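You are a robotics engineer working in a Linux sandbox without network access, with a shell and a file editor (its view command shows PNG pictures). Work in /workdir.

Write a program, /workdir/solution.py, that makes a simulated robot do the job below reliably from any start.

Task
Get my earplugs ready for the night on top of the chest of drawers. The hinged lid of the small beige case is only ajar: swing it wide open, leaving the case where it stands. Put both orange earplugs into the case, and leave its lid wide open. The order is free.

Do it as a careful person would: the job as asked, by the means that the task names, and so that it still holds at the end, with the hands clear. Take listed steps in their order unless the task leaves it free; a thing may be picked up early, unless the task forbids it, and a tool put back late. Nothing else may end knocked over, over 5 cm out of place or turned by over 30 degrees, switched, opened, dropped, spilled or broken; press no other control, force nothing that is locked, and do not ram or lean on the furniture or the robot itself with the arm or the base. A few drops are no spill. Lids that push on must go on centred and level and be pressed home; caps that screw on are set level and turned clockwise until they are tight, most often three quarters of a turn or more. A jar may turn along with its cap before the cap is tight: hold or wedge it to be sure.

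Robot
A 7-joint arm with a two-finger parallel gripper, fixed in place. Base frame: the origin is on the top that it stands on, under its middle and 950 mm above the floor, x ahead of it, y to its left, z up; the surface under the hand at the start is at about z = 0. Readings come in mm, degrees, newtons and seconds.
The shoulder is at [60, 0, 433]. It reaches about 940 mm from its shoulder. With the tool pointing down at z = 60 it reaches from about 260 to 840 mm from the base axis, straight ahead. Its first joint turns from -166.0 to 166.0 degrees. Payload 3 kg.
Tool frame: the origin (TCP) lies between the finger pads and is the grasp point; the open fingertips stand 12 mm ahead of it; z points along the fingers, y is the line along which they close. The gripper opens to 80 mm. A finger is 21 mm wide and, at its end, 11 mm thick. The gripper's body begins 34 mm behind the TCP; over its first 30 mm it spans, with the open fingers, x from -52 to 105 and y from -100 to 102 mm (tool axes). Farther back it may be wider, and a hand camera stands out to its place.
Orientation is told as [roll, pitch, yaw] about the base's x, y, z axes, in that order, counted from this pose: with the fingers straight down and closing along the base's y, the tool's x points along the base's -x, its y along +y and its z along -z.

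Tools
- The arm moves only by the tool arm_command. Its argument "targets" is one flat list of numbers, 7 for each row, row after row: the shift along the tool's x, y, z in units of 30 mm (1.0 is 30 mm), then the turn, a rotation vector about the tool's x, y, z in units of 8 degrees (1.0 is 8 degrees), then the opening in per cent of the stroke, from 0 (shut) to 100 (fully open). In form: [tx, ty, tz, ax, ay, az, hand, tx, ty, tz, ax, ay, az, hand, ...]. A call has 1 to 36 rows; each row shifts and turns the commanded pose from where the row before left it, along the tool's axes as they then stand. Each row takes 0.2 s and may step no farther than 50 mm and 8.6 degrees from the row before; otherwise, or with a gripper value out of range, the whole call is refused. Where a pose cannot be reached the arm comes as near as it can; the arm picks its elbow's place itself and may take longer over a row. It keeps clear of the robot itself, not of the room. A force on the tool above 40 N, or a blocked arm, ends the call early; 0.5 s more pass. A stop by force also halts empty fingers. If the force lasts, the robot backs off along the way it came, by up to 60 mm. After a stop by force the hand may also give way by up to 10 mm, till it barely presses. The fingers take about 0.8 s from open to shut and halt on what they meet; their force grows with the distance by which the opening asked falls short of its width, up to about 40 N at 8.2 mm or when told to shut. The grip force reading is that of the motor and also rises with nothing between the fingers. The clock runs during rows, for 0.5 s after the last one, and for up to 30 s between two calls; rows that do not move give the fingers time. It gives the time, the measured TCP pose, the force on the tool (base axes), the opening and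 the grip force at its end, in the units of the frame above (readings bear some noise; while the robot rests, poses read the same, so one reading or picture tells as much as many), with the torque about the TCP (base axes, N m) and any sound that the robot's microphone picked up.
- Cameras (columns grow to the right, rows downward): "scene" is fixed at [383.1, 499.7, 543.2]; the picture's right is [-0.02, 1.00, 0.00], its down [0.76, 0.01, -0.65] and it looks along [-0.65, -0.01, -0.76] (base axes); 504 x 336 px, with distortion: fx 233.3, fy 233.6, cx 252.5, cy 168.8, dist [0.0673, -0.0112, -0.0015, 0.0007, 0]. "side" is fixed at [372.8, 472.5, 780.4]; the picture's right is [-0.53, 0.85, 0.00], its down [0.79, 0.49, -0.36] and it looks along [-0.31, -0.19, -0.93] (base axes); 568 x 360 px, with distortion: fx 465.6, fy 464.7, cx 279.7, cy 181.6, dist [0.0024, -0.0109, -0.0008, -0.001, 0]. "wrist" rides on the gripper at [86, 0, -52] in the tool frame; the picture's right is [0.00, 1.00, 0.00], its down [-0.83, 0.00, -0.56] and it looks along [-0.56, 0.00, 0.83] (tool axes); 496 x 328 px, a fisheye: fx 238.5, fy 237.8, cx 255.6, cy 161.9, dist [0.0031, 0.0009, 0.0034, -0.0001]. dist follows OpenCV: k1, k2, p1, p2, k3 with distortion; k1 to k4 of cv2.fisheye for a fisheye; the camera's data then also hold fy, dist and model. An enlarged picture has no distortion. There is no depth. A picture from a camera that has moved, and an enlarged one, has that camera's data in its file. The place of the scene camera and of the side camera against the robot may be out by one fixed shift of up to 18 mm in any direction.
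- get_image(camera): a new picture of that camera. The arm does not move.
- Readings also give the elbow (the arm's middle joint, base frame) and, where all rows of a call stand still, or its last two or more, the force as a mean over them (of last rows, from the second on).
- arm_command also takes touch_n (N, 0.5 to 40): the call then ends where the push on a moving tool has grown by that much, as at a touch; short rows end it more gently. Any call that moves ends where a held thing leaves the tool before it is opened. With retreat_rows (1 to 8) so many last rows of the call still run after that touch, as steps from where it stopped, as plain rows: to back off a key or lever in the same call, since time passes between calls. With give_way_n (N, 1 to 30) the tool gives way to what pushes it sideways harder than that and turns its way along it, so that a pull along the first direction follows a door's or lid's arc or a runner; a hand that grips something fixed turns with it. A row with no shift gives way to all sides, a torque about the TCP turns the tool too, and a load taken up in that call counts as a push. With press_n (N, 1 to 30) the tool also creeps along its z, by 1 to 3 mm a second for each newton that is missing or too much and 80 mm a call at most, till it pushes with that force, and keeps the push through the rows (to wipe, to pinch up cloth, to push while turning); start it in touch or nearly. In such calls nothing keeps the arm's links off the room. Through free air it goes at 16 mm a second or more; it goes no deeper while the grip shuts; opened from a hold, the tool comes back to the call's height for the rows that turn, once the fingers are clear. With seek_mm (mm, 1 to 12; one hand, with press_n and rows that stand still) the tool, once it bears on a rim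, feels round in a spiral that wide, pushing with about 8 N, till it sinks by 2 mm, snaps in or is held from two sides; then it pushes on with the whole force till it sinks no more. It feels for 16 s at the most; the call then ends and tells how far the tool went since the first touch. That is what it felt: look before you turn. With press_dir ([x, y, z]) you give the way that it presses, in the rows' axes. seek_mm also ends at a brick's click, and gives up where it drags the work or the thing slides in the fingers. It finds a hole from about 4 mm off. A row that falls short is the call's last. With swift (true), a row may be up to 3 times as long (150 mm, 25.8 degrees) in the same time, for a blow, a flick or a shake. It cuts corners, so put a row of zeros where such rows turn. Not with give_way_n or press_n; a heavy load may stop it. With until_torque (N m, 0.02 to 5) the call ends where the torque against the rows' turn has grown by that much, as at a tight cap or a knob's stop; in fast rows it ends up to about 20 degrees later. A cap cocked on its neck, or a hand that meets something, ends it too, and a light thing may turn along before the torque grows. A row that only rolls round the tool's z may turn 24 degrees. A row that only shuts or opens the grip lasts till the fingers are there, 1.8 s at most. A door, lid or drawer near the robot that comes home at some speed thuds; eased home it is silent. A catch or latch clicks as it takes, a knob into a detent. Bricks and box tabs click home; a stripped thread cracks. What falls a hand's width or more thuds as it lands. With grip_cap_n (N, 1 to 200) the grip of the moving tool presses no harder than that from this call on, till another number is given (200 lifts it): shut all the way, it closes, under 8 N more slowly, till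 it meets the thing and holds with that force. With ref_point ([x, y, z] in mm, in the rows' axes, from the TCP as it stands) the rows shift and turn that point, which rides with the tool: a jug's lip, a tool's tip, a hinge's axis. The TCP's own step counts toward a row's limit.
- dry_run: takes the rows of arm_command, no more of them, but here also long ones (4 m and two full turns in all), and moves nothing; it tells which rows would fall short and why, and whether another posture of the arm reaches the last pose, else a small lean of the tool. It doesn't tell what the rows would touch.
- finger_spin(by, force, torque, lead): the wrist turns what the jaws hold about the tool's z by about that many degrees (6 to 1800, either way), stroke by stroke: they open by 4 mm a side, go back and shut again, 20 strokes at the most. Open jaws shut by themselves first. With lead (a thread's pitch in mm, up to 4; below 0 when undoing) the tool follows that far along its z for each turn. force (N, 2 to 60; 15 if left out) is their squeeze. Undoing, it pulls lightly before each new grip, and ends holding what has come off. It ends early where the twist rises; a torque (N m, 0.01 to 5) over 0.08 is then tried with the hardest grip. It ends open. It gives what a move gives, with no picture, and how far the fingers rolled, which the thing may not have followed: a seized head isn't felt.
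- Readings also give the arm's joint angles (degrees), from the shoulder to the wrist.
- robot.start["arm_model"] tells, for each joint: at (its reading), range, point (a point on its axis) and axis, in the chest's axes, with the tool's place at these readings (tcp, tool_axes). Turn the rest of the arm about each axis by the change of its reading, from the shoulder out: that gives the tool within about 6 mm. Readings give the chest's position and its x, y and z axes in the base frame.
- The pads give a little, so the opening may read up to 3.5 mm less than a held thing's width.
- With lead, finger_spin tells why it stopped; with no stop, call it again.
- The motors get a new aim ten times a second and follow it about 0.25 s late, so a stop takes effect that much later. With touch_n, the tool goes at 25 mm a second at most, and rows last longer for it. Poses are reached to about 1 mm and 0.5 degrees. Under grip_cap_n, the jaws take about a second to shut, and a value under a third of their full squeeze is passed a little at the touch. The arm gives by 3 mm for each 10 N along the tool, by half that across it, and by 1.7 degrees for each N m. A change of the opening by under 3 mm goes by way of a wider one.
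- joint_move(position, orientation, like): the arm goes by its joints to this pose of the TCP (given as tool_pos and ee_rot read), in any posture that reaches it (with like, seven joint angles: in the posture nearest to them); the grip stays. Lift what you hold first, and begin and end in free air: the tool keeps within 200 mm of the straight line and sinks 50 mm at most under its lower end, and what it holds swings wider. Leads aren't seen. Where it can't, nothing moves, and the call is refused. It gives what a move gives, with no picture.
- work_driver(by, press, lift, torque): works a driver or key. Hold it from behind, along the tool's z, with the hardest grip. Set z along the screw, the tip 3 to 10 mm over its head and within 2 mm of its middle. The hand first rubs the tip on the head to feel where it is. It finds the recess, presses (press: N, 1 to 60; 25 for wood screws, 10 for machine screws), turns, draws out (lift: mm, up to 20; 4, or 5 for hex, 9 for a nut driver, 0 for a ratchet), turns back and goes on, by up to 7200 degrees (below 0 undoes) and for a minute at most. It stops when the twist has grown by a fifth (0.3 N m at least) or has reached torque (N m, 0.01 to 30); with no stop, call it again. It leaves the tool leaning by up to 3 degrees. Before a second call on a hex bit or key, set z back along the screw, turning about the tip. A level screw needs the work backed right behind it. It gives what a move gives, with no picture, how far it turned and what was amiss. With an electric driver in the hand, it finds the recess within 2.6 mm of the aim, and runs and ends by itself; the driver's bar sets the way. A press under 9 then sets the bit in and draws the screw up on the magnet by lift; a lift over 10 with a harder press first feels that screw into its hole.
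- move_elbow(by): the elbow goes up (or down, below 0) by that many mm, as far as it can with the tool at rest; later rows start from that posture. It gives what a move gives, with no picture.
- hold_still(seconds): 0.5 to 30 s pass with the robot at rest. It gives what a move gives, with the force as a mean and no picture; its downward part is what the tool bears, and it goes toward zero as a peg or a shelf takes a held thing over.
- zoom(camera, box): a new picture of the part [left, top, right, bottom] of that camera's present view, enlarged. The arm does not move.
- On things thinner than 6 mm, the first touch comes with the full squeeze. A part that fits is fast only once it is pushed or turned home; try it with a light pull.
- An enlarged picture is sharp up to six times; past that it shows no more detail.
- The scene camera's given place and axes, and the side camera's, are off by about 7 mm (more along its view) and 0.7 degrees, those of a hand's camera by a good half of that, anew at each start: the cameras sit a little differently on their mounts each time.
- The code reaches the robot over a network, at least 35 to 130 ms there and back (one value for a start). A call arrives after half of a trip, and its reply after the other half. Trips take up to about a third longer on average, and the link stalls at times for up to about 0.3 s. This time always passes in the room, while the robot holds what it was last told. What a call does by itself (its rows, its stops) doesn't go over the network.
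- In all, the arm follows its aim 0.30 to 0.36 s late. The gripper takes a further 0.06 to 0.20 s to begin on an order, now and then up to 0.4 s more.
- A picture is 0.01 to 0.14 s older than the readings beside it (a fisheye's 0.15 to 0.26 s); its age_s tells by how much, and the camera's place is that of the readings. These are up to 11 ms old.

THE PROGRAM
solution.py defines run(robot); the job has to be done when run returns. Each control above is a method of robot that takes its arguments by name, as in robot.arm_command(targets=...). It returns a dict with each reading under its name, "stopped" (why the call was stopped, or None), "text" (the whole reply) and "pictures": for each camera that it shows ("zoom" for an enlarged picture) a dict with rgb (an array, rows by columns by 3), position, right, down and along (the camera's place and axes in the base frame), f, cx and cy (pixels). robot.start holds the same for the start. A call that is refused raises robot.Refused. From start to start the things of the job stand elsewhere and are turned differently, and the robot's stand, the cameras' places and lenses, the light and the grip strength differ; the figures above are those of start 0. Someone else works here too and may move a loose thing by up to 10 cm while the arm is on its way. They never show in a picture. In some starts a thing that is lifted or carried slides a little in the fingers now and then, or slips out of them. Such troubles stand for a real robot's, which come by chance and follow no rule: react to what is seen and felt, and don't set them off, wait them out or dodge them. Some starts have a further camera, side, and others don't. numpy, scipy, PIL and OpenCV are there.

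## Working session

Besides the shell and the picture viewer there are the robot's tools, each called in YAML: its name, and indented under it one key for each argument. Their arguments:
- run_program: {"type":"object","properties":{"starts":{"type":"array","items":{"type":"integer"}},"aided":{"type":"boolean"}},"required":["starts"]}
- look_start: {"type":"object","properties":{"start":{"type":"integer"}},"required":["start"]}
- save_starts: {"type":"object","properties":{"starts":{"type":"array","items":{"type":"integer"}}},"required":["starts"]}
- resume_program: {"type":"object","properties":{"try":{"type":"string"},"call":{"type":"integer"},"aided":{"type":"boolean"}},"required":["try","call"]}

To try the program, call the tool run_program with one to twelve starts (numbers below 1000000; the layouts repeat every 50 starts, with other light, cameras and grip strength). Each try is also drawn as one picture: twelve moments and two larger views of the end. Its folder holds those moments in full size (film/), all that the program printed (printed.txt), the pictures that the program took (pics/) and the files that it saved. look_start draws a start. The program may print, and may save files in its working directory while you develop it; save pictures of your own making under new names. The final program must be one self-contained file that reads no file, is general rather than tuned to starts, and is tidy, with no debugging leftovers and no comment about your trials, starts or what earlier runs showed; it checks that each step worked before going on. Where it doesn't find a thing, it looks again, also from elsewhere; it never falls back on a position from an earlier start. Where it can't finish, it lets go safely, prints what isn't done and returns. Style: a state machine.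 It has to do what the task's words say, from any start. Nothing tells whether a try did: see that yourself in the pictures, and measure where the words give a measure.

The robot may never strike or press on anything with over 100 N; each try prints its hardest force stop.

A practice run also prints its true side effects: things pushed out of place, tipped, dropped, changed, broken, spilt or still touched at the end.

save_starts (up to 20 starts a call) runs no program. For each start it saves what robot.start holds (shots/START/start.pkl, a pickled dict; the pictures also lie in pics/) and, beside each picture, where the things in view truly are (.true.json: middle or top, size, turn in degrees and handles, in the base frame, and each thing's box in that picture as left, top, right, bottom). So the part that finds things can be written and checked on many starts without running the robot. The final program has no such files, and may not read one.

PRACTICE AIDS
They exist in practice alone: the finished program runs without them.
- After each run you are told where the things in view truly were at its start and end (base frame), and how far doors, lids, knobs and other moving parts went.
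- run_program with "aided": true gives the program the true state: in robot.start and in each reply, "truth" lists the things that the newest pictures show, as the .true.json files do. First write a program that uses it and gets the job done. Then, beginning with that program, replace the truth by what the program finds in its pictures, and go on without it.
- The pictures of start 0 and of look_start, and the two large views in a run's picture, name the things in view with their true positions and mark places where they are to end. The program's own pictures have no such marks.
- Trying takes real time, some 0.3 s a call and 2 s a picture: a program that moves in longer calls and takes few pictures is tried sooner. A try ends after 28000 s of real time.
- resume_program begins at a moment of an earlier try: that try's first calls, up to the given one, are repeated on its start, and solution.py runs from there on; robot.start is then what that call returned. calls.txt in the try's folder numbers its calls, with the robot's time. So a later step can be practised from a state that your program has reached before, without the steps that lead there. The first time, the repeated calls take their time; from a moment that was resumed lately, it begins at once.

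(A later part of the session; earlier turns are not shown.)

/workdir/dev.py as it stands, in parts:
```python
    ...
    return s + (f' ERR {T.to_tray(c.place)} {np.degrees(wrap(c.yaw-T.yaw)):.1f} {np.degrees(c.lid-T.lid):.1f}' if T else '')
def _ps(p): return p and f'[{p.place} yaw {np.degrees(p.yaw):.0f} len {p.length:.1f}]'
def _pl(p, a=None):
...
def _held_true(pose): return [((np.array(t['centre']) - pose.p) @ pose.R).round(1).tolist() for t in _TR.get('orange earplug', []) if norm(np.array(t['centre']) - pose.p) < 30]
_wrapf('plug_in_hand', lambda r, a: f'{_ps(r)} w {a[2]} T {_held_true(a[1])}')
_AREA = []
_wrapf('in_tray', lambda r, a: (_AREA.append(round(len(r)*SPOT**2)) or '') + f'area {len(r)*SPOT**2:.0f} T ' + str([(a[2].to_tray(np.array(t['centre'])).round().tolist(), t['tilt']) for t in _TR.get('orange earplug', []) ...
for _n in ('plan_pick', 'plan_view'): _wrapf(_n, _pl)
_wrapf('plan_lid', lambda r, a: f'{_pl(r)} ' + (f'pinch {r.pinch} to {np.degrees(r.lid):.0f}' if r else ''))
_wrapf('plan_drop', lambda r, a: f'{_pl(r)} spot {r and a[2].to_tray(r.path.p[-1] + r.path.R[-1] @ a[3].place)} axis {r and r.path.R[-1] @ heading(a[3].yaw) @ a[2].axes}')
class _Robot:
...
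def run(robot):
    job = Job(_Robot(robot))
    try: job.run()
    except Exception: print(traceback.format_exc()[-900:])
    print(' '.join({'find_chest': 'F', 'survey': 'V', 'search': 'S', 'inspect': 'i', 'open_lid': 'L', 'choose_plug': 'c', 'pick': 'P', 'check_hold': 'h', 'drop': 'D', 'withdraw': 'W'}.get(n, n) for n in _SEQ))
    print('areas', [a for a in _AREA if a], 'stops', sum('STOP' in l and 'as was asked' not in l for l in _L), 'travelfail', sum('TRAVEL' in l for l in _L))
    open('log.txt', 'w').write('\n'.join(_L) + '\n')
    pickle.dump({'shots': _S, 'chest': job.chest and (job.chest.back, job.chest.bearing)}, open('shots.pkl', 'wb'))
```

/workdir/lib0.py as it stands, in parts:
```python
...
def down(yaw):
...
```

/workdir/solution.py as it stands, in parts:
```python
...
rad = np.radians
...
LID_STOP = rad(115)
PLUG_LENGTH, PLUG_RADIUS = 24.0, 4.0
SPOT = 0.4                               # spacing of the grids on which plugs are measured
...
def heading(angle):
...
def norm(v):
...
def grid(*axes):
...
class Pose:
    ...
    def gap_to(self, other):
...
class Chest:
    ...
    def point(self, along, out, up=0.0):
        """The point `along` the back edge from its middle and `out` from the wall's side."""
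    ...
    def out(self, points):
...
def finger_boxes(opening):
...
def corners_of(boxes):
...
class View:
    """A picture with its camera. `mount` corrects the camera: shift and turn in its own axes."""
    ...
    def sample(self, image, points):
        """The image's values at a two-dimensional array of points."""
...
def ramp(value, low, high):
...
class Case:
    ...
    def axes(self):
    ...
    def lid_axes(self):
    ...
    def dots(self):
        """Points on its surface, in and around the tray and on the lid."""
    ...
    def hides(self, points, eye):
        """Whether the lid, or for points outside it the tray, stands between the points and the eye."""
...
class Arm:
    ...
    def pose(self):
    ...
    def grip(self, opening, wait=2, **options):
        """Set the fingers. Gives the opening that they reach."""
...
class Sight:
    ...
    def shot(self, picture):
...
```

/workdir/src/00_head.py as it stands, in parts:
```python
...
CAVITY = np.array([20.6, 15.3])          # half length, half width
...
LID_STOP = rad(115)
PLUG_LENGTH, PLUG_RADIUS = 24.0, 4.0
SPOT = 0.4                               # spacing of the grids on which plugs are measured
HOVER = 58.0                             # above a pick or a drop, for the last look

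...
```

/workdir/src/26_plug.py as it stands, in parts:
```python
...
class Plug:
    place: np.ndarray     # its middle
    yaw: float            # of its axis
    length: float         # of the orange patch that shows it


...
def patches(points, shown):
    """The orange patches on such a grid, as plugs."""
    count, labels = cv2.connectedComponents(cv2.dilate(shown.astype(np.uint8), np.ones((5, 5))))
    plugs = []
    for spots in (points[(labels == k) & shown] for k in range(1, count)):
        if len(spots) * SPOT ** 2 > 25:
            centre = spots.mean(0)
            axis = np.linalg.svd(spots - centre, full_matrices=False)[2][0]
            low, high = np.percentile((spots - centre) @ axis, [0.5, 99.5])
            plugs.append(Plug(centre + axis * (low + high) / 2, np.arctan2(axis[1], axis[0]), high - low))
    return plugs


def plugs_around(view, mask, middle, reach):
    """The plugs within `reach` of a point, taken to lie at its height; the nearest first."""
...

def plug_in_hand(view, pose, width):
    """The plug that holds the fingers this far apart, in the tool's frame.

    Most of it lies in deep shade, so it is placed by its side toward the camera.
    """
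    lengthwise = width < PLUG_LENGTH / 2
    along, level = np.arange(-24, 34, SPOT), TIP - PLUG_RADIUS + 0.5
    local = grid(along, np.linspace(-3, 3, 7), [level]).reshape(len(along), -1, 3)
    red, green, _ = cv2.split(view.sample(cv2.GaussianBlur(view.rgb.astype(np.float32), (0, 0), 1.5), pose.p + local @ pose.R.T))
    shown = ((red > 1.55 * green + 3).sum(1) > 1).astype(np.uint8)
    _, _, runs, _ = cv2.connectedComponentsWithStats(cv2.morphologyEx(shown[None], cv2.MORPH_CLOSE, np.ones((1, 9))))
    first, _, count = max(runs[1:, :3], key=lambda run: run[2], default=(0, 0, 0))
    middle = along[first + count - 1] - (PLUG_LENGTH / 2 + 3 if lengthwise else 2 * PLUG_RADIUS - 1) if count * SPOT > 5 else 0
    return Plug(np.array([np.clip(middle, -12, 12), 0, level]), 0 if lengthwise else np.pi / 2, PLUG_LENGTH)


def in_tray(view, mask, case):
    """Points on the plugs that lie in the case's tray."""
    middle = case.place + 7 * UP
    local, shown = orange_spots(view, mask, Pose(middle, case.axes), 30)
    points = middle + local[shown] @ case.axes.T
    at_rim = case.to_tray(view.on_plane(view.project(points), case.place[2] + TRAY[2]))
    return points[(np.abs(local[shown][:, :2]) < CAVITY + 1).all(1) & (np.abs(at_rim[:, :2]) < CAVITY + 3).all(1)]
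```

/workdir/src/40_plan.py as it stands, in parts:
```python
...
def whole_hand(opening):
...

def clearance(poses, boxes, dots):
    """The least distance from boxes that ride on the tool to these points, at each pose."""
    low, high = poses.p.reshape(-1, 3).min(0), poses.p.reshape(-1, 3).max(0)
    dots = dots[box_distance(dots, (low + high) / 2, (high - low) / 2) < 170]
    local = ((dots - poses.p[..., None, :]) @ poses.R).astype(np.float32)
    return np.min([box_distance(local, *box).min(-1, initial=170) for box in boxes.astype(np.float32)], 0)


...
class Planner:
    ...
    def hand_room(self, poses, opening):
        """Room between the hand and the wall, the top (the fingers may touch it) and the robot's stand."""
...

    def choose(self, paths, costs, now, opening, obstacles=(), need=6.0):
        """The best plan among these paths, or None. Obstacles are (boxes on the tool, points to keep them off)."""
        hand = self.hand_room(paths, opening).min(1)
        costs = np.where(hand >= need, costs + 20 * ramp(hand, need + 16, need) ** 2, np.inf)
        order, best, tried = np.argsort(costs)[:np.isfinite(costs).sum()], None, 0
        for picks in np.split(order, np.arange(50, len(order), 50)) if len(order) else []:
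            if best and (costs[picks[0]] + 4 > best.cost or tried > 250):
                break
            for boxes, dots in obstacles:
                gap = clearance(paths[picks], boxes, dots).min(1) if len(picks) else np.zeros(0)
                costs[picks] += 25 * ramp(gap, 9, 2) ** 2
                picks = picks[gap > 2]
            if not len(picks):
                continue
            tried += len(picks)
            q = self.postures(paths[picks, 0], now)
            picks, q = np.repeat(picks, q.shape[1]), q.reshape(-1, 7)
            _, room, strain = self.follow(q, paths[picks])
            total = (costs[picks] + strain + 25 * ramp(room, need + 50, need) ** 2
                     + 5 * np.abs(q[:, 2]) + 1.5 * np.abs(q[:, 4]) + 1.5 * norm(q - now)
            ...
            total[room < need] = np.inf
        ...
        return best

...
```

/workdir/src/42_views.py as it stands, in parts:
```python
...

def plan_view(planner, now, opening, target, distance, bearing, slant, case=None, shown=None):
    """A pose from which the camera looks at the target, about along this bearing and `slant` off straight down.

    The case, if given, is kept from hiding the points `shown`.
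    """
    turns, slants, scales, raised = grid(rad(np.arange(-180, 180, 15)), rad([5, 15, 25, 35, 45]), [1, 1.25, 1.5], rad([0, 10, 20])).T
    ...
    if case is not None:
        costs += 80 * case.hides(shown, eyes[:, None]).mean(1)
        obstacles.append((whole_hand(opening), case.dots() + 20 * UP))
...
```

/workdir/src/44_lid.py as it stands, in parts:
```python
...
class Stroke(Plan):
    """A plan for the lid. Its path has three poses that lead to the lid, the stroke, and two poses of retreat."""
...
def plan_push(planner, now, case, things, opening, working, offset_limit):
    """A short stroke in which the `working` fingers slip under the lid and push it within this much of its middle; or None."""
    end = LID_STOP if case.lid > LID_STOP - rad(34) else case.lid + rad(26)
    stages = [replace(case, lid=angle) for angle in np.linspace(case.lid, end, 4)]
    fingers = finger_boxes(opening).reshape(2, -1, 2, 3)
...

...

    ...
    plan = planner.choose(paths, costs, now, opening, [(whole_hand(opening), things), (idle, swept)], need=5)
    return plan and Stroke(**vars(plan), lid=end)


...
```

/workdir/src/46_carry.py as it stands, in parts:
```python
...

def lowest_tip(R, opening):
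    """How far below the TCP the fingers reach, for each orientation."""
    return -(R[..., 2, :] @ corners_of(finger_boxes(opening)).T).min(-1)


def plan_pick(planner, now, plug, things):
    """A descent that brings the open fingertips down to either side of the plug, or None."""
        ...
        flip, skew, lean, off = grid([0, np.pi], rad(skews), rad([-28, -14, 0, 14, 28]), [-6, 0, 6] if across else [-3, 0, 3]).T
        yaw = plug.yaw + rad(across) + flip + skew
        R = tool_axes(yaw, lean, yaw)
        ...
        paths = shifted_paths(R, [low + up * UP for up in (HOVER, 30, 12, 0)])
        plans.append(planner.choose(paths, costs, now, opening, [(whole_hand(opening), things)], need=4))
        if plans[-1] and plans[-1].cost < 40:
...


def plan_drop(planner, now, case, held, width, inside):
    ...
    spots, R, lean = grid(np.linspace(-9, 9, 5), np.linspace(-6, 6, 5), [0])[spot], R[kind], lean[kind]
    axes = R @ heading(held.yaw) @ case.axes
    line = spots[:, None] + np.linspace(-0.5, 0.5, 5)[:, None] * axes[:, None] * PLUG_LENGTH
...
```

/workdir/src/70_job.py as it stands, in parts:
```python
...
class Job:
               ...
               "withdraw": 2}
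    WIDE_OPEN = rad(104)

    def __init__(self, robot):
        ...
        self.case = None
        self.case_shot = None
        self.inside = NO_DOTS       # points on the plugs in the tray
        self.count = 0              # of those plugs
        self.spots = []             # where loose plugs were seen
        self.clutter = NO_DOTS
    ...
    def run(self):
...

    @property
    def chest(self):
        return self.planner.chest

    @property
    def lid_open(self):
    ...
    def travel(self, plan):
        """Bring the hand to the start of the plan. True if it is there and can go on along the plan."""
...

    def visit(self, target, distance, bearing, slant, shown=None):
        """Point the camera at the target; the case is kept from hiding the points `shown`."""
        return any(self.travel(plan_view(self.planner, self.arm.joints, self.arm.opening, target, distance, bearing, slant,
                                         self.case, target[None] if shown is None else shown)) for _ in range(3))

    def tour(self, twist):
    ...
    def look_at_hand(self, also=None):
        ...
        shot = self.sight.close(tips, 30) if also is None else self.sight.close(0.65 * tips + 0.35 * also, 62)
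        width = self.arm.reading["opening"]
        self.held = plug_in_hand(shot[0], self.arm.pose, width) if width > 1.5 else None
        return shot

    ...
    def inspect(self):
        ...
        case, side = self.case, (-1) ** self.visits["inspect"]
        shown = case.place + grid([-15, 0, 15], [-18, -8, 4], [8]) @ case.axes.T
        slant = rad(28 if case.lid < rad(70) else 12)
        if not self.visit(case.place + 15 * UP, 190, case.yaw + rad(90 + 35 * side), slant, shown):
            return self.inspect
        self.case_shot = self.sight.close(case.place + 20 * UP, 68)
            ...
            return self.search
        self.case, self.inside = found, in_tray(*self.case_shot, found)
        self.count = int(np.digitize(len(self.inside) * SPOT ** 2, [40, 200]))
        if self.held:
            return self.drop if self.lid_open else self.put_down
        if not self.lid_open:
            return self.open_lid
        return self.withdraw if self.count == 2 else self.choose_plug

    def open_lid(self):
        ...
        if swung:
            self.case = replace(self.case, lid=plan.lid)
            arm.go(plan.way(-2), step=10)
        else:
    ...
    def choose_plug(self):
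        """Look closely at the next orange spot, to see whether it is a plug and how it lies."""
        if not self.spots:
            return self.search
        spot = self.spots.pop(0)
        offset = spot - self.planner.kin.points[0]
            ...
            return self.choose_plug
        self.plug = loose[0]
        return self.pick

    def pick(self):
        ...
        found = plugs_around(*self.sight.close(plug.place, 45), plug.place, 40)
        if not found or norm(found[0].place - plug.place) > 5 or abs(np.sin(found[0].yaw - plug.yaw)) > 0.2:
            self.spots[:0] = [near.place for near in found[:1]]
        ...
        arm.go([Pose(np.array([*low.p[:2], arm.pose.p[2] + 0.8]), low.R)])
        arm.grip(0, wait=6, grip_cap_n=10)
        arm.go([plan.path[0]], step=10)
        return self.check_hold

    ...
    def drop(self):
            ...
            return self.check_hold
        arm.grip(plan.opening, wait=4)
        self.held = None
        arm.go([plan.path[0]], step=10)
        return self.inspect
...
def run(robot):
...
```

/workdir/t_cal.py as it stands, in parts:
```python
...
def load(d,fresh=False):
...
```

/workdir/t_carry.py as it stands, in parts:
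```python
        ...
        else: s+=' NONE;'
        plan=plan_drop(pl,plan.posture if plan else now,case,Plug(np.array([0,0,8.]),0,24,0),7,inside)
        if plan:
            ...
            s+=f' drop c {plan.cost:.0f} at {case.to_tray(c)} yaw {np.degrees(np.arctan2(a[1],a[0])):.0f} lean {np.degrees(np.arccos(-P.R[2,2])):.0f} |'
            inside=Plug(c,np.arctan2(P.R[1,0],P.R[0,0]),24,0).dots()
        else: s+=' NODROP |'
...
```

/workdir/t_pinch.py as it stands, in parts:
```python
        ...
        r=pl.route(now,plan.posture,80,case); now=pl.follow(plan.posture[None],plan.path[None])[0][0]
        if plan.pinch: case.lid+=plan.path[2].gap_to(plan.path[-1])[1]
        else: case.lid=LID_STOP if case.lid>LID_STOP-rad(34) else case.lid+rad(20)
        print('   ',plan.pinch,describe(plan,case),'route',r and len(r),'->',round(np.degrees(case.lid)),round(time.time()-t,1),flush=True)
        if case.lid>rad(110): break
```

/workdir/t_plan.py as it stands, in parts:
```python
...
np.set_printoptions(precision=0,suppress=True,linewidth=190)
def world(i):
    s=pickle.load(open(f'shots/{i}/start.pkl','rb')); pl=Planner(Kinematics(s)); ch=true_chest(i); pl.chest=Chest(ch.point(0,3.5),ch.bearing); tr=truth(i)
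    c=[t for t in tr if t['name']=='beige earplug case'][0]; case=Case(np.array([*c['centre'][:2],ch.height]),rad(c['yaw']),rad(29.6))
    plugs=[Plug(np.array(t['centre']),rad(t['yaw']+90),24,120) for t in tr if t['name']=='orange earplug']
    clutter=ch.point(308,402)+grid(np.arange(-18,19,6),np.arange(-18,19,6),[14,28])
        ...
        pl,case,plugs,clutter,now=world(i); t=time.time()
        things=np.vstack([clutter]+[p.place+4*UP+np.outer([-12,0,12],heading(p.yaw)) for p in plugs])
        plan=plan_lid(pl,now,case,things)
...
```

```bash
cd /workdir; python - <<'E'
def sub(path, old, new):
    s=open(path).read(); assert s.count(old)==1, (path, old[:60], s.count(old)); open(path,'w').write(s.replace(old,new))
# fingers clear of the top
sub('src/46_carry.py','''def lowest_tip(R, opening):
    """How far below the TCP the fingers reach, for each orientation."""
    return -(R[..., 2, :] @ corners_of(finger_boxes(opening)).T).min(-1)


''','')
sub('src/40_plan.py','''def clearance(''','''def lowest_tip(R, opening):
    """How far below the TCP the fingers reach, for each orientation."""
    return -(R[..., 2, :] @ corners_of(finger_boxes(opening)).T).min(-1)


def clearance(''')
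sub('src/40_plan.py','''obstacles=(), need=6.0):
        """The best plan among these paths, or None. Obstacles are (boxes on the tool, points to keep them off)."""
        hand = self.hand_room(paths, opening).min(1)
        costs = np.where(hand >= need, costs''','''obstacles, need, floor=4.0):
        """The best plan among these paths, or None.

        Obstacles are (boxes on the tool, points to keep them off). The hand and the links need `need` of room,
        and the fingertips stay `floor` above the top.
        """
        hand = self.hand_room(paths, opening).min(1)
        tips = (paths.p[..., 2] - lowest_tip(paths.R, opening)).min(1) - self.chest.height
        costs = np.where((hand >= need) & (tips >= floor), costs''')
sub('src/46_carry.py','[(whole_hand(opening), things)], need=4))','[(whole_hand(opening), things)], need=4, floor=-1))')
sub('src/44_lid.py','''    end = LID_STOP if case.lid > LID_STOP - rad(34) else case.lid + rad(26)
''','''    end = LID_STOP + rad(3) if case.lid > LID_STOP - rad(34) else case.lid + rad(26)      # the lid lags a little
''')
sub('src/44_lid.py','Stroke(**vars(plan), lid=end)','Stroke(**vars(plan), lid=end - rad(5))')

# plugs with an axis
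sub('src/26_plug.py','''    yaw: float            # of its axis
    length: float         # of the orange patch that shows it
''','''    axis: np.ndarray
    length: float         # of the orange patch that shows it
    area: float           # likewise
''')
sub('src/26_plug.py','Plug(centre + axis * (low + high) / 2, np.arctan2(axis[1], axis[0]), high - low))','Plug(centre + axis * (low + high) / 2, axis, high - low, len(spots) * SPOT ** 2))')
s=open('src/26_plug.py').read()
a=s.index('def plug_in_hand'); b=s.index('def in_tray')
s=s[:a]+'''def gripped(plug, pose):
    """The plug in the frame of the tool that closes on it here: the pads centre it and square it up."""
    place, axis = (plug.place - pose.p) @ pose.R, plug.axis @ pose.R
    axis = axis * ([1, 0, 1] if abs(axis[1]) < 0.7 else [0, 1, 0])
    return replace(plug, place=place * [1, 0, 1], axis=axis / norm(axis))


def plug_in_hand(view, pose, held):
    """The held plug where the picture shows it, if it has slid along the pads."""
    lengthwise = abs(held.axis[0]) > 0.5
    way = held.axis * np.sign(held.axis[0]) if lengthwise else np.array([1.0, 0, 0])
    along = np.arange(-28, 32, SPOT)
    local = held.place + along[:, None, None] * way + grid([0], np.linspace(-3, 3, 7), [0])
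    blurred = cv2.GaussianBlur(view.rgb.astype(np.float32), (0, 0), 1.5)
    red, green, _ = cv2.split(view.sample(blurred, pose.p + local @ pose.R.T))
    shown = ((red > 1.55 * green + 3).sum(1) > 1).astype(np.uint8)       # holds in the deep shade between the pads
    runs = cv2.connectedComponentsWithStats(cv2.morphologyEx(shown[None], cv2.MORPH_CLOSE, np.ones((1, 9))))[2][1:]
    # Another plug may show behind either end, so the end that has moved least tells the slide.
    far, near = (-PLUG_LENGTH / 2, PLUG_LENGTH / 2 + 3) if lengthwise else (-2 * PLUG_RADIUS, 2 * PLUG_RADIUS - 1)
    slides = [slide for first, _, count, *_ in runs if count * SPOT > 8
              for slide in (along[first] - far, along[first + count - 1] - near) if abs(slide) < 12]
    return replace(held, place=held.place + way * min(slides, key=abs, default=0))


'''+s[b:]
open('src/26_plug.py','w').write(s)
sub('src/46_carry.py','''        yaw = plug.yaw + rad(across)''','''        yaw = np.arctan2(plug.axis[1], plug.axis[0]) + rad(across)''')
sub('src/46_carry.py','axes = R @ heading(held.yaw) @ case.axes','axes = R @ held.axis @ case.axes')

# views
sub('src/42_views.py','''slant, case=None, shown=None):
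    """A pose from which the camera looks at the target, about along this bearing and `slant` off straight down.

    The case, if given, is kept from hiding the points `shown`.
    """''','''slant, case, fault):
    """A pose from which the camera looks at the target, about along this bearing and `slant` off straight down.

    If the case's place is known, fault(case, target, eyes) adds to the cost of each of the camera's places.
    """''')
sub('src/42_views.py','costs += 80 * case.hides(shown, eyes[:, None]).mean(1)','costs += fault(case, target, eyes)')
sub('src/42_views.py','''def plan_view(''','''def target_hidden(case, target, eyes):
    return 80 * case.hides(target[None], eyes[:, None])[:, 0]


def case_unclear(case, target, eyes):
    """The lid may hide the tray, and its angle shows badly from straight before its face."""
    floor = case.place + grid([-15, 0, 15], [-18, -8, 4], [8]) @ case.axes.T
    facing = np.abs((eyes - target) @ case.lid_axes[:, 2]) / norm(eyes - target)
    return 80 * case.hides(floor, eyes[:, None]).mean(1) + 50 * ramp(facing, 0.6, 1)


def plan_view(''')

J='src/70_job.py'
sub(J,'''    def visit(self, target, distance, bearing, slant, shown=None):
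        """Point the camera at the target; the case is kept from hiding the points `shown`."""
        return any(self.travel(plan_view(self.planner, self.arm.joints, self.arm.opening, target, distance, bearing, slant,
                                         self.case, target[None] if shown is None else shown)) for _ in range(3))
''','''    def visit(self, target, distance, bearing, slant, fault=target_hidden):
        """Point the camera at the target. True if that could be done."""
        arm = self.arm
        plans = (plan_view(self.planner, arm.joints, arm.opening, target, distance, bearing, slant, self.case, fault)
                 for _ in range(3))
        return any(map(self.travel, plans))
''')
sub(J,'''        shown = case.place + grid([-15, 0, 15], [-18, -8, 4], [8]) @ case.axes.T
''','')
sub(J,'slant, shown):\n            return self.inspect','slant, case_unclear):\n            return self.inspect')
sub(J,'''        self.count = int(np.digitize(len(self.inside) * SPOT ** 2, [40, 200]))
''','''        self.count = int(np.digitize(len(self.inside) * SPOT ** 2 / self.plug_area, [0.35, 1.5]))
        self.lid_open = found.lid > (self.STILL_OPEN if self.lid_open else self.WIDE_OPEN)
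''')
sub(J,'''        if not self.lid_open:
            return self.open_lid
        return self.withdraw if self.count == 2 else self.choose_plug
''','''        return self.choose_plug if self.lid_open else self.open_lid
''')
sub(J,'''        if not self.spots:
            return self.search
''','''        if not self.spots:
            return self.withdraw if self.count == 2 else self.search
''')
sub(J,'''    @property
    def lid_open(self):
        return self.case is not None and self.case.lid > self.WIDE_OPEN

''','')
sub(J,'WIDE_OPEN = rad(104)','WIDE_OPEN, STILL_OPEN = rad(105), rad(95)')
sub(J,'''        self.case_shot = None
''','''        self.case_shot = None
        self.lid_open = False
''')
sub(J,'''        self.spots = []   ''','''        self.plug_area = 125.0      # of one plug, as this camera shows it
        self.spots = []   ''')
sub(J,'''        self.plug = loose[0]
''','''        self.plug, self.plug_area = loose[0], np.clip(loose[0].area, 95, 170)
''')
sub(J,'abs(np.sin(found[0].yaw - plug.yaw)) > 0.2','abs(found[0].axis @ plug.axis) < 0.98')
sub(J,'''        arm.grip(0, wait=6, grip_cap_n=10)
''','''        arm.grip(0, wait=6, grip_cap_n=10)
        self.held = gripped(found[0], arm.pose)
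''')
sub(J,'''        width = self.arm.reading["opening"]
        self.held = plug_in_hand(shot[0], self.arm.pose, width) if width > 1.5 else None
''','''        self.held = plug_in_hand(shot[0], self.arm.pose, self.held) if self.held and self.arm.reading["opening"] > 1.5 else None
''')
sub(J,'''            self.case = replace(self.case, lid=plan.lid)
''','''            self.case, self.planner.barred = replace(self.case, lid=plan.lid), []
''')
sub(J,'''        arm.grip(plan.opening, wait=4)
        self.held = None
''','''        arm.grip(plan.opening, wait=4)
        self.held, self.planner.barred = None, []
''')
s=open('dev.py').read()
s=s.replace("yaw {np.degrees(p.yaw):.0f} len {p.length:.1f}]'","yaw {np.degrees(np.arctan2(p.axis[1],p.axis[0])):.0f} len {p.length:.1f} area {p.area:.0f}]'").replace(" w {a[2]} T"," T").replace("heading(a[3].yaw)","a[3].axis")
s=s.replace("_AREA.append(round(len(r)*SPOT**2))","_AREA.append(round(float(len(r)*SPOT**2/_JOB[0].plug_area),2))").replace("_AREA = []","_AREA = []; _JOB = []").replace("    try: job.run()","    _JOB.append(job)\n    try: job.run()")
open('dev.py','w').write(s)
s=open('t_plan.py').read()
s=s.replace("rad(t['yaw']+90),24,120)","heading(rad(t['yaw']+90)),24,120)").replace("ch.point(0,3.5)","ch.point(0,1.0)")
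s=s.replace("def world(i):","Plug.dots=lambda p:p.place+grid([-8,0,8],[-8,0,8],[3])\ndef world(i):")
open('t_plan.py','w').write(s)
s=open('t_carry.py').read()
s=s.replace("heading(p.yaw)","p.axis").replace("Plug(np.array([0,0,8.]),0,24,0)","Plug(np.array([0,0,8.]),np.array([1.,0,0]),24,0)").replace("inside=Plug(c,np.arctan2(P.R[1,0],P.R[0,0]),24,0).dots()","inside=c+grid(np.linspace(-12,12,60),np.linspace(-3,3,14),[0])@P.R.T")
open('t_carry.py','w').write(s)
s=open('t_pinch.py').read()
s=s.replace("""        if plan.pinch: case.lid+=plan.path[2].gap_to(plan.path[-1])[1]
        else: case.lid=LID_STOP if case.lid>LID_STOP-rad(34) else case.lid+rad(20)
""","        case.lid=plan.lid\n")
open('t_pinch.py','w').write(s)
E
sh build.sh; (python t_pinch.py 3 19 23 > a.txt 2>&1 &  python t_pinch.py 42 48 5 > b.txt 2>&1; wait); cat a.txt b.txt; python t_carry.py 3 19 23 42 48 5; python - <<'E'
import pickle
from solution import *
for k in (0,3,5,19,23,42):
    d=f'runs/020_start{k}'; S=pickle.load(open(f'{d}/shots.pkl','rb'))['shots']; L=open(d+'/log.txt').read().split('\n'); out=[]
    for i,l in enumerate(L):
        if 'plugs_around' in l:
            n=int(L[i-1].split()[-1]); s=[s for s in S if s[0]==n][0]; p=np.array([float(v) for v in l.split('[[')[1].split(']')[0].split()])
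            out.append(round(plugs_around(View(s[1],s[3]),1,p,40)[0].area))
    print(k,out)
E
```

```text
3 out 26 rel 78:
    0.0 cost 44 op 80 lean 38 from -20 roll -135 q [-32.  37.  49. 155.   1.  25. -87.] route 3 -> 51 10.7
    0.0 cost 25 op 80 lean 45 from -30 roll -120 q [-42.  43.  56. 157.   3.  24. -67.] route 1 -> 72 5.1
    0.0 cost 27 op 80 lean 30 from -60 roll -150 q [-32.  42.  48. 160.  -1.  -5. -68.] route 3 -> 93 5.4
    0.0 cost 46 op 80 lean 38 from -70 roll -165 q [-39.  51.  49. 164.  -6. -16. -78.] route 1 -> 113 11.3
19 out 46 rel -159:
    53.6 cost 74 op 68 lean 49 from -180 roll 0 q [ 67.  42.   4. 123.  80.  47.  21.] route 1 -> 46 8.4
    53.6 cost 49 op 68 lean 21 from -180 roll 180 q [ 38.  45.  35. 133. -19.   9. -73.] route 3 -> 69 0.6
    53.6 cost 29 op 68 lean 14 from -180 roll 180 q [ 46.  40.  28. 133. -22.  10. -67.] route 3 -> 91 0.9
    53.6 cost 5 op 68 lean 14 from -180 roll 180 q [ 47.  38.  28. 134. -14.  11. -73.] route 3 -> 114 0.9
23 out 49 rel -46:
    0.0 cost 20 op 20 lean 45 from 10 roll 0 q [-15.  27.  -5. 154. 150.  48.   2.] route 1 -> 51 7.4
    0.0 cost 10 op 80 lean 38 from 30 roll 15 q [-20.  26.  -1. 146. 121.  34.  26.] route 3 -> 72 13.5
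    0.0 cost 14 op 20 lean 45 from 60 roll -15 q [-27.  26.   1. 145.  87.  44.  -3.] route 1 -> 93 10.5
    0.0 cost 27 op 80 lean 30 from 60 roll 165 q [ -83.   40.   51.  158.   -1.   -1. -112.] route 3 -> 113 6.6
42 out 78 rel 68:
    0.0 cost 22 op 80 lean 38 from 0 roll -90 q [ 11.  48.  53. 145. -21.  37. -29.] route 3 -> 51 8.2
    0.0 cost 11 op 80 lean 30 from 0 roll -90 q [ 16.  36.  54. 152. -15.  28. -29.] route 1 -> 72 15.1
    0.0 cost 12 op 20 lean 30 from -30 roll -150 q [ 14.  37.  50. 156.  -1.  10. -82.] route 1 -> 93 13.2
    0.0 cost 18 op 80 lean 15 from -40 roll -135 q [ 34.  25.  39. 160.  -6.   1. -42.] route 3 -> 113 8.1
48 out 44 rel 139:
    0.0 cost 73 op 80 lean 45 from -70 roll 30 q [ 34.  56.  37. 105.  -1.  62.  74.] route 3 -> 51 9.2
    0.0 cost 57 op 80 lean 52 from -80 roll 0 q [ 43.  51.  25. 108.  22.  62.  35.] route 1 -> 72 13.6
    0.0 cost 24 op 80 lean 52 from -90 roll 15 q [ 38.  45.  30. 120.  30.  52.  51.] route 1 -> 93 7.7
    0.0 cost 14 op 80 lean 52 from -80 roll -135 q [ 26.  50.  43. 119.   9.  56. -89.] route 3 -> 113 10.5
5 out 302 rel -3:
    0.0 cost 17 op 20 lean 38 from -10 roll 0 q [-23.  -3.   6. 156. -33.  58. -24.] route 1 -> 51 20.0
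    53.6 cost 69 op 68 lean 49 from 0 roll -0 q [-91. -52.  98. 163.  20.  52. -68.] route 1 -> 63 4.7
    53.6 cost 54 op 68 lean 56 from 0 roll -0 q [-93. -54. 103. 161.  16.  55. -64.] route 1 -> 80 4.6
    53.6 cost 43 op 68 lean 63 from 0 roll -0 q [ -6.   8.  -3. 155. -45.  74. -14.] route 1 -> 97 3.3
    53.6 cost 24 op 68 lean 63 from 0 roll -0 q [ -7.   7.  -2. 156. -47.  74. -14.] route 1 -> 114 2.4
3 case out 26 | out 141 d 184 c 2 op 26 lean 0 skew 0; drop c 36 at [-5.  3. 32.] yaw -171 lean 36 | out 241 d 296 c 1 op 26 lean 0 skew 0; drop c 38 at [-5. -6. 32.] yaw -171 lean 36 | 3.4
19 case out 46 | out 141 d 95 c 32 op 36 lean 0 skew nan; drop c 27 at [ 9.  0. 30.] yaw 93 lean 24 | out 241 d 203 c 1 op 26 lean 0 skew 0; drop c 39 at [-5. -0. 29.] yaw 77 lean 24 | 3.8
23 case out 49 | out 141 d 134 c 2 op 26 lean 0 skew 0; drop c 23 at [ 9.  0. 28.] yaw -61 lean 24 | out 241 d 248 c 1 op 26 lean 0 skew 0; drop c 26 at [-5.  0. 28.] yaw -61 lean 24 | 3.2
42 case out 78 | out 141 d 206 c 2 op 26 lean 0 skew 0; drop c 22 at [ 0. -6. 26.] yaw 180 lean 12 | out 241 d 303 c 1 op 26 lean 0 skew 0; drop c 25 at [-0.  3. 29.] yaw 180 lean 24 | 3.4
48 case out 44 | out 141 d 97 c 27 op 26 lean 0 skew 30; drop c 28 at [-9. -0. 30.] yaw 118 lean 24 | out 241 d 205 c 1 op 26 lean 0 skew 0; drop c 37 at [ 5. -0. 30.] yaw 118 lean 24 | 3.2
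5 case out 302 | out 141 d 196 c 1 op 26 lean 0 skew 0; drop c 22 at [ 9.  0. 26.] yaw -120 lean 12 | out 241 d 80 c 15 op 26 lean 0 skew 0; drop c 19 at [-9.  0. 28.] yaw 61 lean 24 | 5.8
0 [125, 147, 123, 156]
3 [117, 137, 117, 135]
5 [122, 134, 120, 125]
19 [114, 130, 118, 136]
23 [121, 142, 118, 140]
42 [121, 139, 119, 140]/workdir/t_carry.py:9: RuntimeWarning: invalid value encountered in arcsin
  R=plan.path.R[0]; s+=f' out {pl.chest.out(p.place):.0f} d {norm(p.place-case.place):.0f} c {plan.cost:.0f} op {plan.opening} lean {np.degrees(np.arccos(-R[2,2])):.0f} skew {np.degrees(np.arcsin(abs(R[:,1]@p.axis))):.0f};'
```

```bash
cd /workdir; python - <<'E'
def sub(path, old, new):
    s=open(path).read(); assert s.count(old)==1, (path, old[:60], s.count(old)); open(path,'w').write(s.replace(old,new))
J='src/70_job.py'
sub(J,'''        self.plug_area = 125.0      # of one plug, as this camera shows it
''','')
sub(J,'''        self.plug, self.plug_area = loose[0], np.clip(loose[0].area, 95, 170)
''','''        self.plug = loose[0]
''')
sub(J,'''        self.case, self.inside = found, in_tray(*self.case_shot, found)
        self.count = int(np.digitize(len(self.inside) * SPOT ** 2 / self.plug_area, [0.35, 1.5]))
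''','''        self.case = found
        self.inside, amount = in_tray(*self.case_shot, found)
        self.count = int(np.digitize(amount, [0.35, 1.42]))
''')
P='src/26_plug.py'
sub(P,'''    area: float           # likewise
''','')
sub(P,', high - low, len(spots) * SPOT ** 2))',', high - low))')
sub(P,'''"""Points on the plugs that lie in the case's tray."""''','''"""Points on the plugs that lie in the case's tray, and how many plugs' worth of orange they are."""''')
sub(P,'''    return points[(np.abs(local[shown][:, :2]) < CAVITY + 1).all(1) & (np.abs(at_rim[:, :2]) < CAVITY + 3).all(1)]
''','''    points = points[(np.abs(local[shown][:, :2]) < CAVITY + 1).all(1) & (np.abs(at_rim[:, :2]) < CAVITY + 3).all(1)]
    sight = view.position - middle
    return points, len(points) * SPOT ** 2 * sight[2] / norm(sight) / PLUG_AREA
''')
sub('src/00_head.py','''PLUG_LENGTH, PLUG_RADIUS = 24.0, 4.0
''','''PLUG_LENGTH, PLUG_RADIUS = 24.0, 4.0
PLUG_AREA = 120.0                        # of its outline from the side
''')
s=open('dev.py').read()
s=s.replace(" area {p.area:.0f}]'","]'").replace("round(float(len(r)*SPOT**2/_JOB[0].plug_area),2)","round(float(r[1]),2)").replace("f'area {len(r)*SPOT**2:.0f} T '","f'amount {r[1]:.2f} T '")
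open('dev.py','w').write(s)
s=open('t_plan.py').read().replace(",24,120)",",24)"); open('t_plan.py','w').write(s)
s=open('t_carry.py').read().replace(",24,0)",",24)"); open('t_carry.py','w').write(s)
E
sh devbuild.sh; python -c "import solution"
```

```text
(no output)
```

run_program:
  starts: [48,26,4,46,10,29,53,69]
  aided: true

```text
start 48: the program ran to its end; ended at 385 s after 172 calls; force stops 0; side effects: none; picture: runs/022_start48/film.png
truly, at the start (base frame, mm): earplug case lid middle [96.0, 510.0, 28.0], turned to 29.6 degrees (shut 0.0, open 115.0); orange earplug middle [163.0, 445.0, 4.0], turned 135.0 degrees; beige earplug case middle [95.0, 514.0, 8.0], turned -176.0 degrees; orange earplug middle [276.0, 417.0, 4.0], turned 135.0 degrees; black usb charger middle [438.0, 354.0, 13.0], turned -135.0 degrees
truly, at the end (base frame, mm): earplug case lid middle [93.0, 472.0, 33.0], turned to 115.0 degrees (shut 0.0, open 115.0); orange earplug middle [99.0, 509.0, 9.0], turned 12.0 degrees; beige earplug case middle [89.0, 505.0, 8.0], turned -173.0 degrees; orange earplug middle [87.0, 503.0, 9.0], turned -146.0 degrees; black usb charger middle [438.0, 354.0, 13.0], turned -135.0 degrees
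truly, parts that move: earplug case lid turns from 0 (shut) to 115 (open) degrees: 29.6 at the start, 29.6 to 115 on the way, 115 at the end; top chest drawer slides from 0 (shut) to 343 (open) mm: 0 at the start, 0 to 0 on the way, 0 at the end; second chest drawer slides from 0 (shut) to 343 (open) mm: 0 at the start, 0 to 0 on the way, 0 at the end
Done: both earplugs lie in the case and its lid is wide open.
F V S i L i L i L i L i L i c P h D i D i c P h D i c W
areas [0.95, 1.82] stops 0 travelfail 0

start 26: the program ran to its end; ended at 310 s after 156 calls; force stops 0; side effects: none; picture: runs/022_start26/film.png
truly, at the start (base frame, mm): earplug case lid middle [124.0, 352.0, 28.0], turned to 29.6 degrees (shut 0.0, open 115.0); orange earplug middle [198.0, 481.0, 4.0], turned 135.0 degrees; beige earplug case middle [125.0, 349.0, 8.0], turned 23.0 degrees; orange earplug middle [311.0, 453.0, 4.0], turned 135.0 degrees; black usb charger middle [474.0, 389.0, 13.0], turned -135.0 degrees
truly, at the end (base frame, mm): earplug case lid middle [112.0, 387.0, 33.0], turned to 115.0 degrees (shut 0.0, open 115.0); orange earplug middle [133.0, 361.0, 9.0], turned -173.0 degrees; beige earplug case middle [124.0, 356.0, 8.0], turned 22.0 degrees; orange earplug middle [120.0, 354.0, 9.0], turned -175.0 degrees; black usb charger middle [474.0, 389.0, 13.0], turned -135.0 degrees
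truly, parts that move: earplug case lid turns from 0 (shut) to 115 (open) degrees: 29.6 at the start, 29.3 to 115 on the way, 115 at the end
Done: both earplugs lie in the case and its lid is wide open.
F V S i L i L i L i L i L i L i c P h D i c P h D i c W
areas [0.96, 2.06] stops 0 travelfail 1

start 4: the program ran to its end; ended at 244 s after 121 calls; force stops 0; side effects: none; picture: runs/022_start4/film.png
truly, at the start (base frame, mm): earplug case lid middle [252.0, 503.0, 28.0], turned to 29.6 degrees (shut 0.0, open 115.0); orange earplug middle [198.0, 481.0, 4.0], turned 135.0 degrees; beige earplug case middle [252.0, 507.0, 8.0], turned 172.0 degrees; orange earplug middle [311.0, 453.0, 4.0], turned 135.0 degrees; face cloth middle [2.0, 113.0, 3.0]
truly, at the end (base frame, mm): earplug case lid middle [247.0, 477.0, 33.0], turned to 115.0 degrees (shut 0.0, open 115.0); orange earplug middle [249.0, 514.0, 9.0], turned 128.0 degrees; beige earplug case middle [253.0, 510.0, 8.0], turned 170.0 degrees; orange earplug middle [262.0, 508.0, 9.0], turned 141.0 degrees; black usb charger middle [474.0, 389.0, 13.0], turned -135.0 degrees
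truly, parts that move: earplug case lid turns from 0 (shut) to 115 (open) degrees: 29.6 at the start, 29.3 to 115 on the way, 115 at the end
Done: both earplugs lie in the case and its lid is wide open.
F V S i L i L i c P c P h D i c P h D i c W
areas [1.01, 2.0] stops 0 travelfail 0

start 46: the program ran to its end; ended at 194 s after 102 calls; force stops 0; side effects: none; picture: runs/022_start46/film.png
truly, at the start (base frame, mm): earplug case lid middle [251.0, 443.0, 28.0], turned to 29.6 degrees (shut 0.0, open 115.0); orange earplug middle [198.0, 481.0, 4.0], turned 135.0 degrees; beige earplug case middle [249.0, 440.0, 8.0], turned -33.0 degrees; orange earplug middle [311.0, 453.0, 4.0], turned 135.0 degrees; black usb charger middle [474.0, 389.0, 13.0], turned -135.0 degrees
truly, at the end (base frame, mm): earplug case lid middle [269.0, 471.0, 33.0], turned to 115.0 degrees (shut 0.0, open 115.0); orange earplug middle [263.0, 435.0, 9.0], turned 135.0 degrees; beige earplug case middle [251.0, 443.0, 8.0], turned -33.0 degrees; orange earplug middle [237.0, 450.0, 9.0], turned -33.0 degrees; black usb charger middle [474.0, 389.0, 13.0], turned -135.0 degrees
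truly, parts that move: earplug case lid turns from 0 (shut) to 115 (open) degrees: 29.6 at the start, 29.6 to 115 on the way, 115 at the end
Done: both earplugs lie in the case and its lid is wide open.
F V S i L i L i c P h D i c P h D i c W
areas [1.01, 2.0] stops 0 travelfail 0

start 10: the program ran to its end; ended at 238 s after 115 calls; force stops 0; side effects: none; picture: runs/022_start10/film.png
truly, at the start (base frame, mm): earplug case lid middle [378.0, 129.0, 178.0], turned to 29.6 degrees (shut 0.0, open 115.0); orange earplug middle [420.0, -100.0, 154.0], turned -90.0 degrees; beige earplug case middle [381.0, 131.0, 158.0], turned 126.0 degrees; orange earplug middle [360.0, 0.0, 154.0], turned -90.0 degrees; face cloth middle [819.0, 21.0, 153.0]; black usb charger middle [290.0, 160.0, 163.0], turned 0.0 degrees; top chest drawer middle [600.0, 54.0, 10.0], slid to 0.0 (shut 0.0, open 343.0)
truly, at the end (base frame, mm): earplug case lid middle [352.0, 109.0, 183.0], turned to 115.0 degrees (shut 0.0, open 115.0); orange earplug middle [371.0, 143.0, 159.0], turned -54.0 degrees; beige earplug case middle [379.0, 128.0, 158.0], turned 126.0 degrees; orange earplug middle [382.0, 117.0, 159.0], turned -103.0 degrees; black usb charger middle [290.0, 160.0, 163.0], turned 0.0 degrees
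truly, parts that move: earplug case lid turns from 0 (shut) to 115 (open) degrees: 29.6 at the start, 29.2 to 115 on the way, 115 at the end; top chest drawer slides from 0 (shut) to 343 (open) mm: 0 at the start, 0 to 0 on the way, 0 at the end; second chest drawer slides from 0 (shut) to 343 (open) mm: 0 at the start, 0 to 0 on the way, 0 at the end
Done: both earplugs lie in the case and its lid is wide open.
F V S i L i L i c P h D i c P h D i c W
areas [0.89, 1.91] stops 0 travelfail 0

start 29: the program ran to its end; ended at 186 s after 95 calls; force stops 0; side effects: none; picture: runs/022_start29/film.png
truly, at the start (base frame, mm): earplug case lid middle [428.0, 321.0, 28.0], turned to 29.6 degrees (shut 0.0, open 115.0); orange earplug middle [198.0, 481.0, 4.0], turned 135.0 degrees; beige earplug case middle [426.0, 325.0, 8.0], turned -162.0 degrees; orange earplug middle [311.0, 453.0, 4.0], turned 135.0 degrees; black usb charger middle [474.0, 389.0, 13.0], turned -135.0 degrees
truly, at the end (base frame, mm): earplug case lid middle [438.0, 293.0, 33.0], turned to 114.2 degrees (shut 0.0, open 115.0); orange earplug middle [420.0, 320.0, 9.0], turned 33.0 degrees; beige earplug case middle [428.0, 324.0, 8.0], turned -162.0 degrees; orange earplug middle [436.0, 325.0, 9.0], turned -177.0 degrees; black usb charger middle [474.0, 389.0, 13.0], turned -135.0 degrees
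truly, parts that move: earplug case lid turns from 0 (shut) to 115 (open) degrees: 29.6 at the start, 29.4 to 114.3 on the way, 114.2 at the end; top chest drawer slides from 0 (shut) to 343 (open) mm: 0 at the start, 0 to 0 on the way, 0 at the end; second chest drawer slides from 0 (shut) to 343 (open) mm: 0 at the start, 0 to 0 on the way, 0 at the end
Done: both earplugs lie in the case and its lid is wide open.
F V S i L i c P h D i c P h D i c W
areas [0.92, 1.87] stops 0 travelfail 0

start 53: the program ran to its end; ended at 296 s after 142 calls; force stops 0; side effects: none; picture: runs/022_start53/film.png
truly, at the start (base frame, mm): earplug case lid middle [282.0, 266.0, 28.0], turned to 29.6 degrees (shut 0.0, open 115.0); orange earplug middle [430.0, 150.0, 4.0], turned 90.0 degrees; beige earplug case middle [286.0, 265.0, 8.0], turned 78.0 degrees; orange earplug middle [490.0, 50.0, 4.0], turned 90.0 degrees; black usb charger middle [560.0, -110.0, 13.0], turned -180.0 degrees
truly, at the end (base frame, mm): earplug case lid middle [249.0, 271.0, 33.0], turned to 111.9 degrees (shut 0.0, open 115.0); orange earplug middle [270.0, 267.0, 9.0], turned 165.0 degrees; beige earplug case middle [280.0, 263.0, 8.0], turned 75.0 degrees; orange earplug middle [281.0, 268.0, 9.0], turned 148.0 degrees; black usb charger middle [560.0, -110.0, 13.0], turned -180.0 degrees
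truly, parts that move: earplug case lid turns from 0 (shut) to 115 (open) degrees: 29.6 at the start, 29.6 to 111.9 on the way, 111.9 at the end; top chest drawer slides from 0 (shut) to 343 (open) mm: 0 at the start, 0 to 0 on the way, 0 at the end; second chest drawer slides from 0 (shut) to 343 (open) mm: 0 at the start, 0 to 0 on the way, 0 at the end
Done: both earplugs lie in the case and its lid is wide open.
F V S i L i L i L i L i c P h D h D i c P h D i c W
areas [0.98, 1.94] stops 0 travelfail 2

start 69: the program ran to its end; ended at 402 s after 204 calls; force stops 0; side effects: none; picture: runs/022_start69/film.png
truly, at the start (base frame, mm): earplug case lid middle [101.0, 511.0, 28.0], turned to 29.6 degrees (shut 0.0, open 115.0); orange earplug middle [163.0, 445.0, 4.0], turned 135.0 degrees; beige earplug case middle [97.0, 513.0, 8.0], turned -114.0 degrees; orange earplug middle [276.0, 417.0, 4.0], turned 135.0 degrees; black usb charger middle [438.0, 354.0, 13.0], turned -135.0 degrees
truly, at the end (base frame, mm): earplug case lid middle [126.0, 498.0, 33.0], turned to 115.0 degrees (shut 0.0, open 115.0); orange earplug middle [102.0, 522.0, 9.0], turned 76.0 degrees; beige earplug case middle [96.0, 511.0, 8.0], turned -115.0 degrees; orange earplug middle [95.0, 503.0, 9.0], turned 20.0 degrees; black usb charger middle [438.0, 354.0, 13.0], turned -135.0 degrees
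truly, parts that move: earplug case lid turns from 0 (shut) to 115 (open) degrees: 29.6 at the start, 29.5 to 115 on the way, 115 at the end
Done: both earplugs lie in the case and its lid is wide open.
F V S i L i L i L i L i c P h D i c P h D i D i D i D i c W
areas [1.05, 1.06, 1.03, 1.06, 2.09] stops 0 travelfail 0
```

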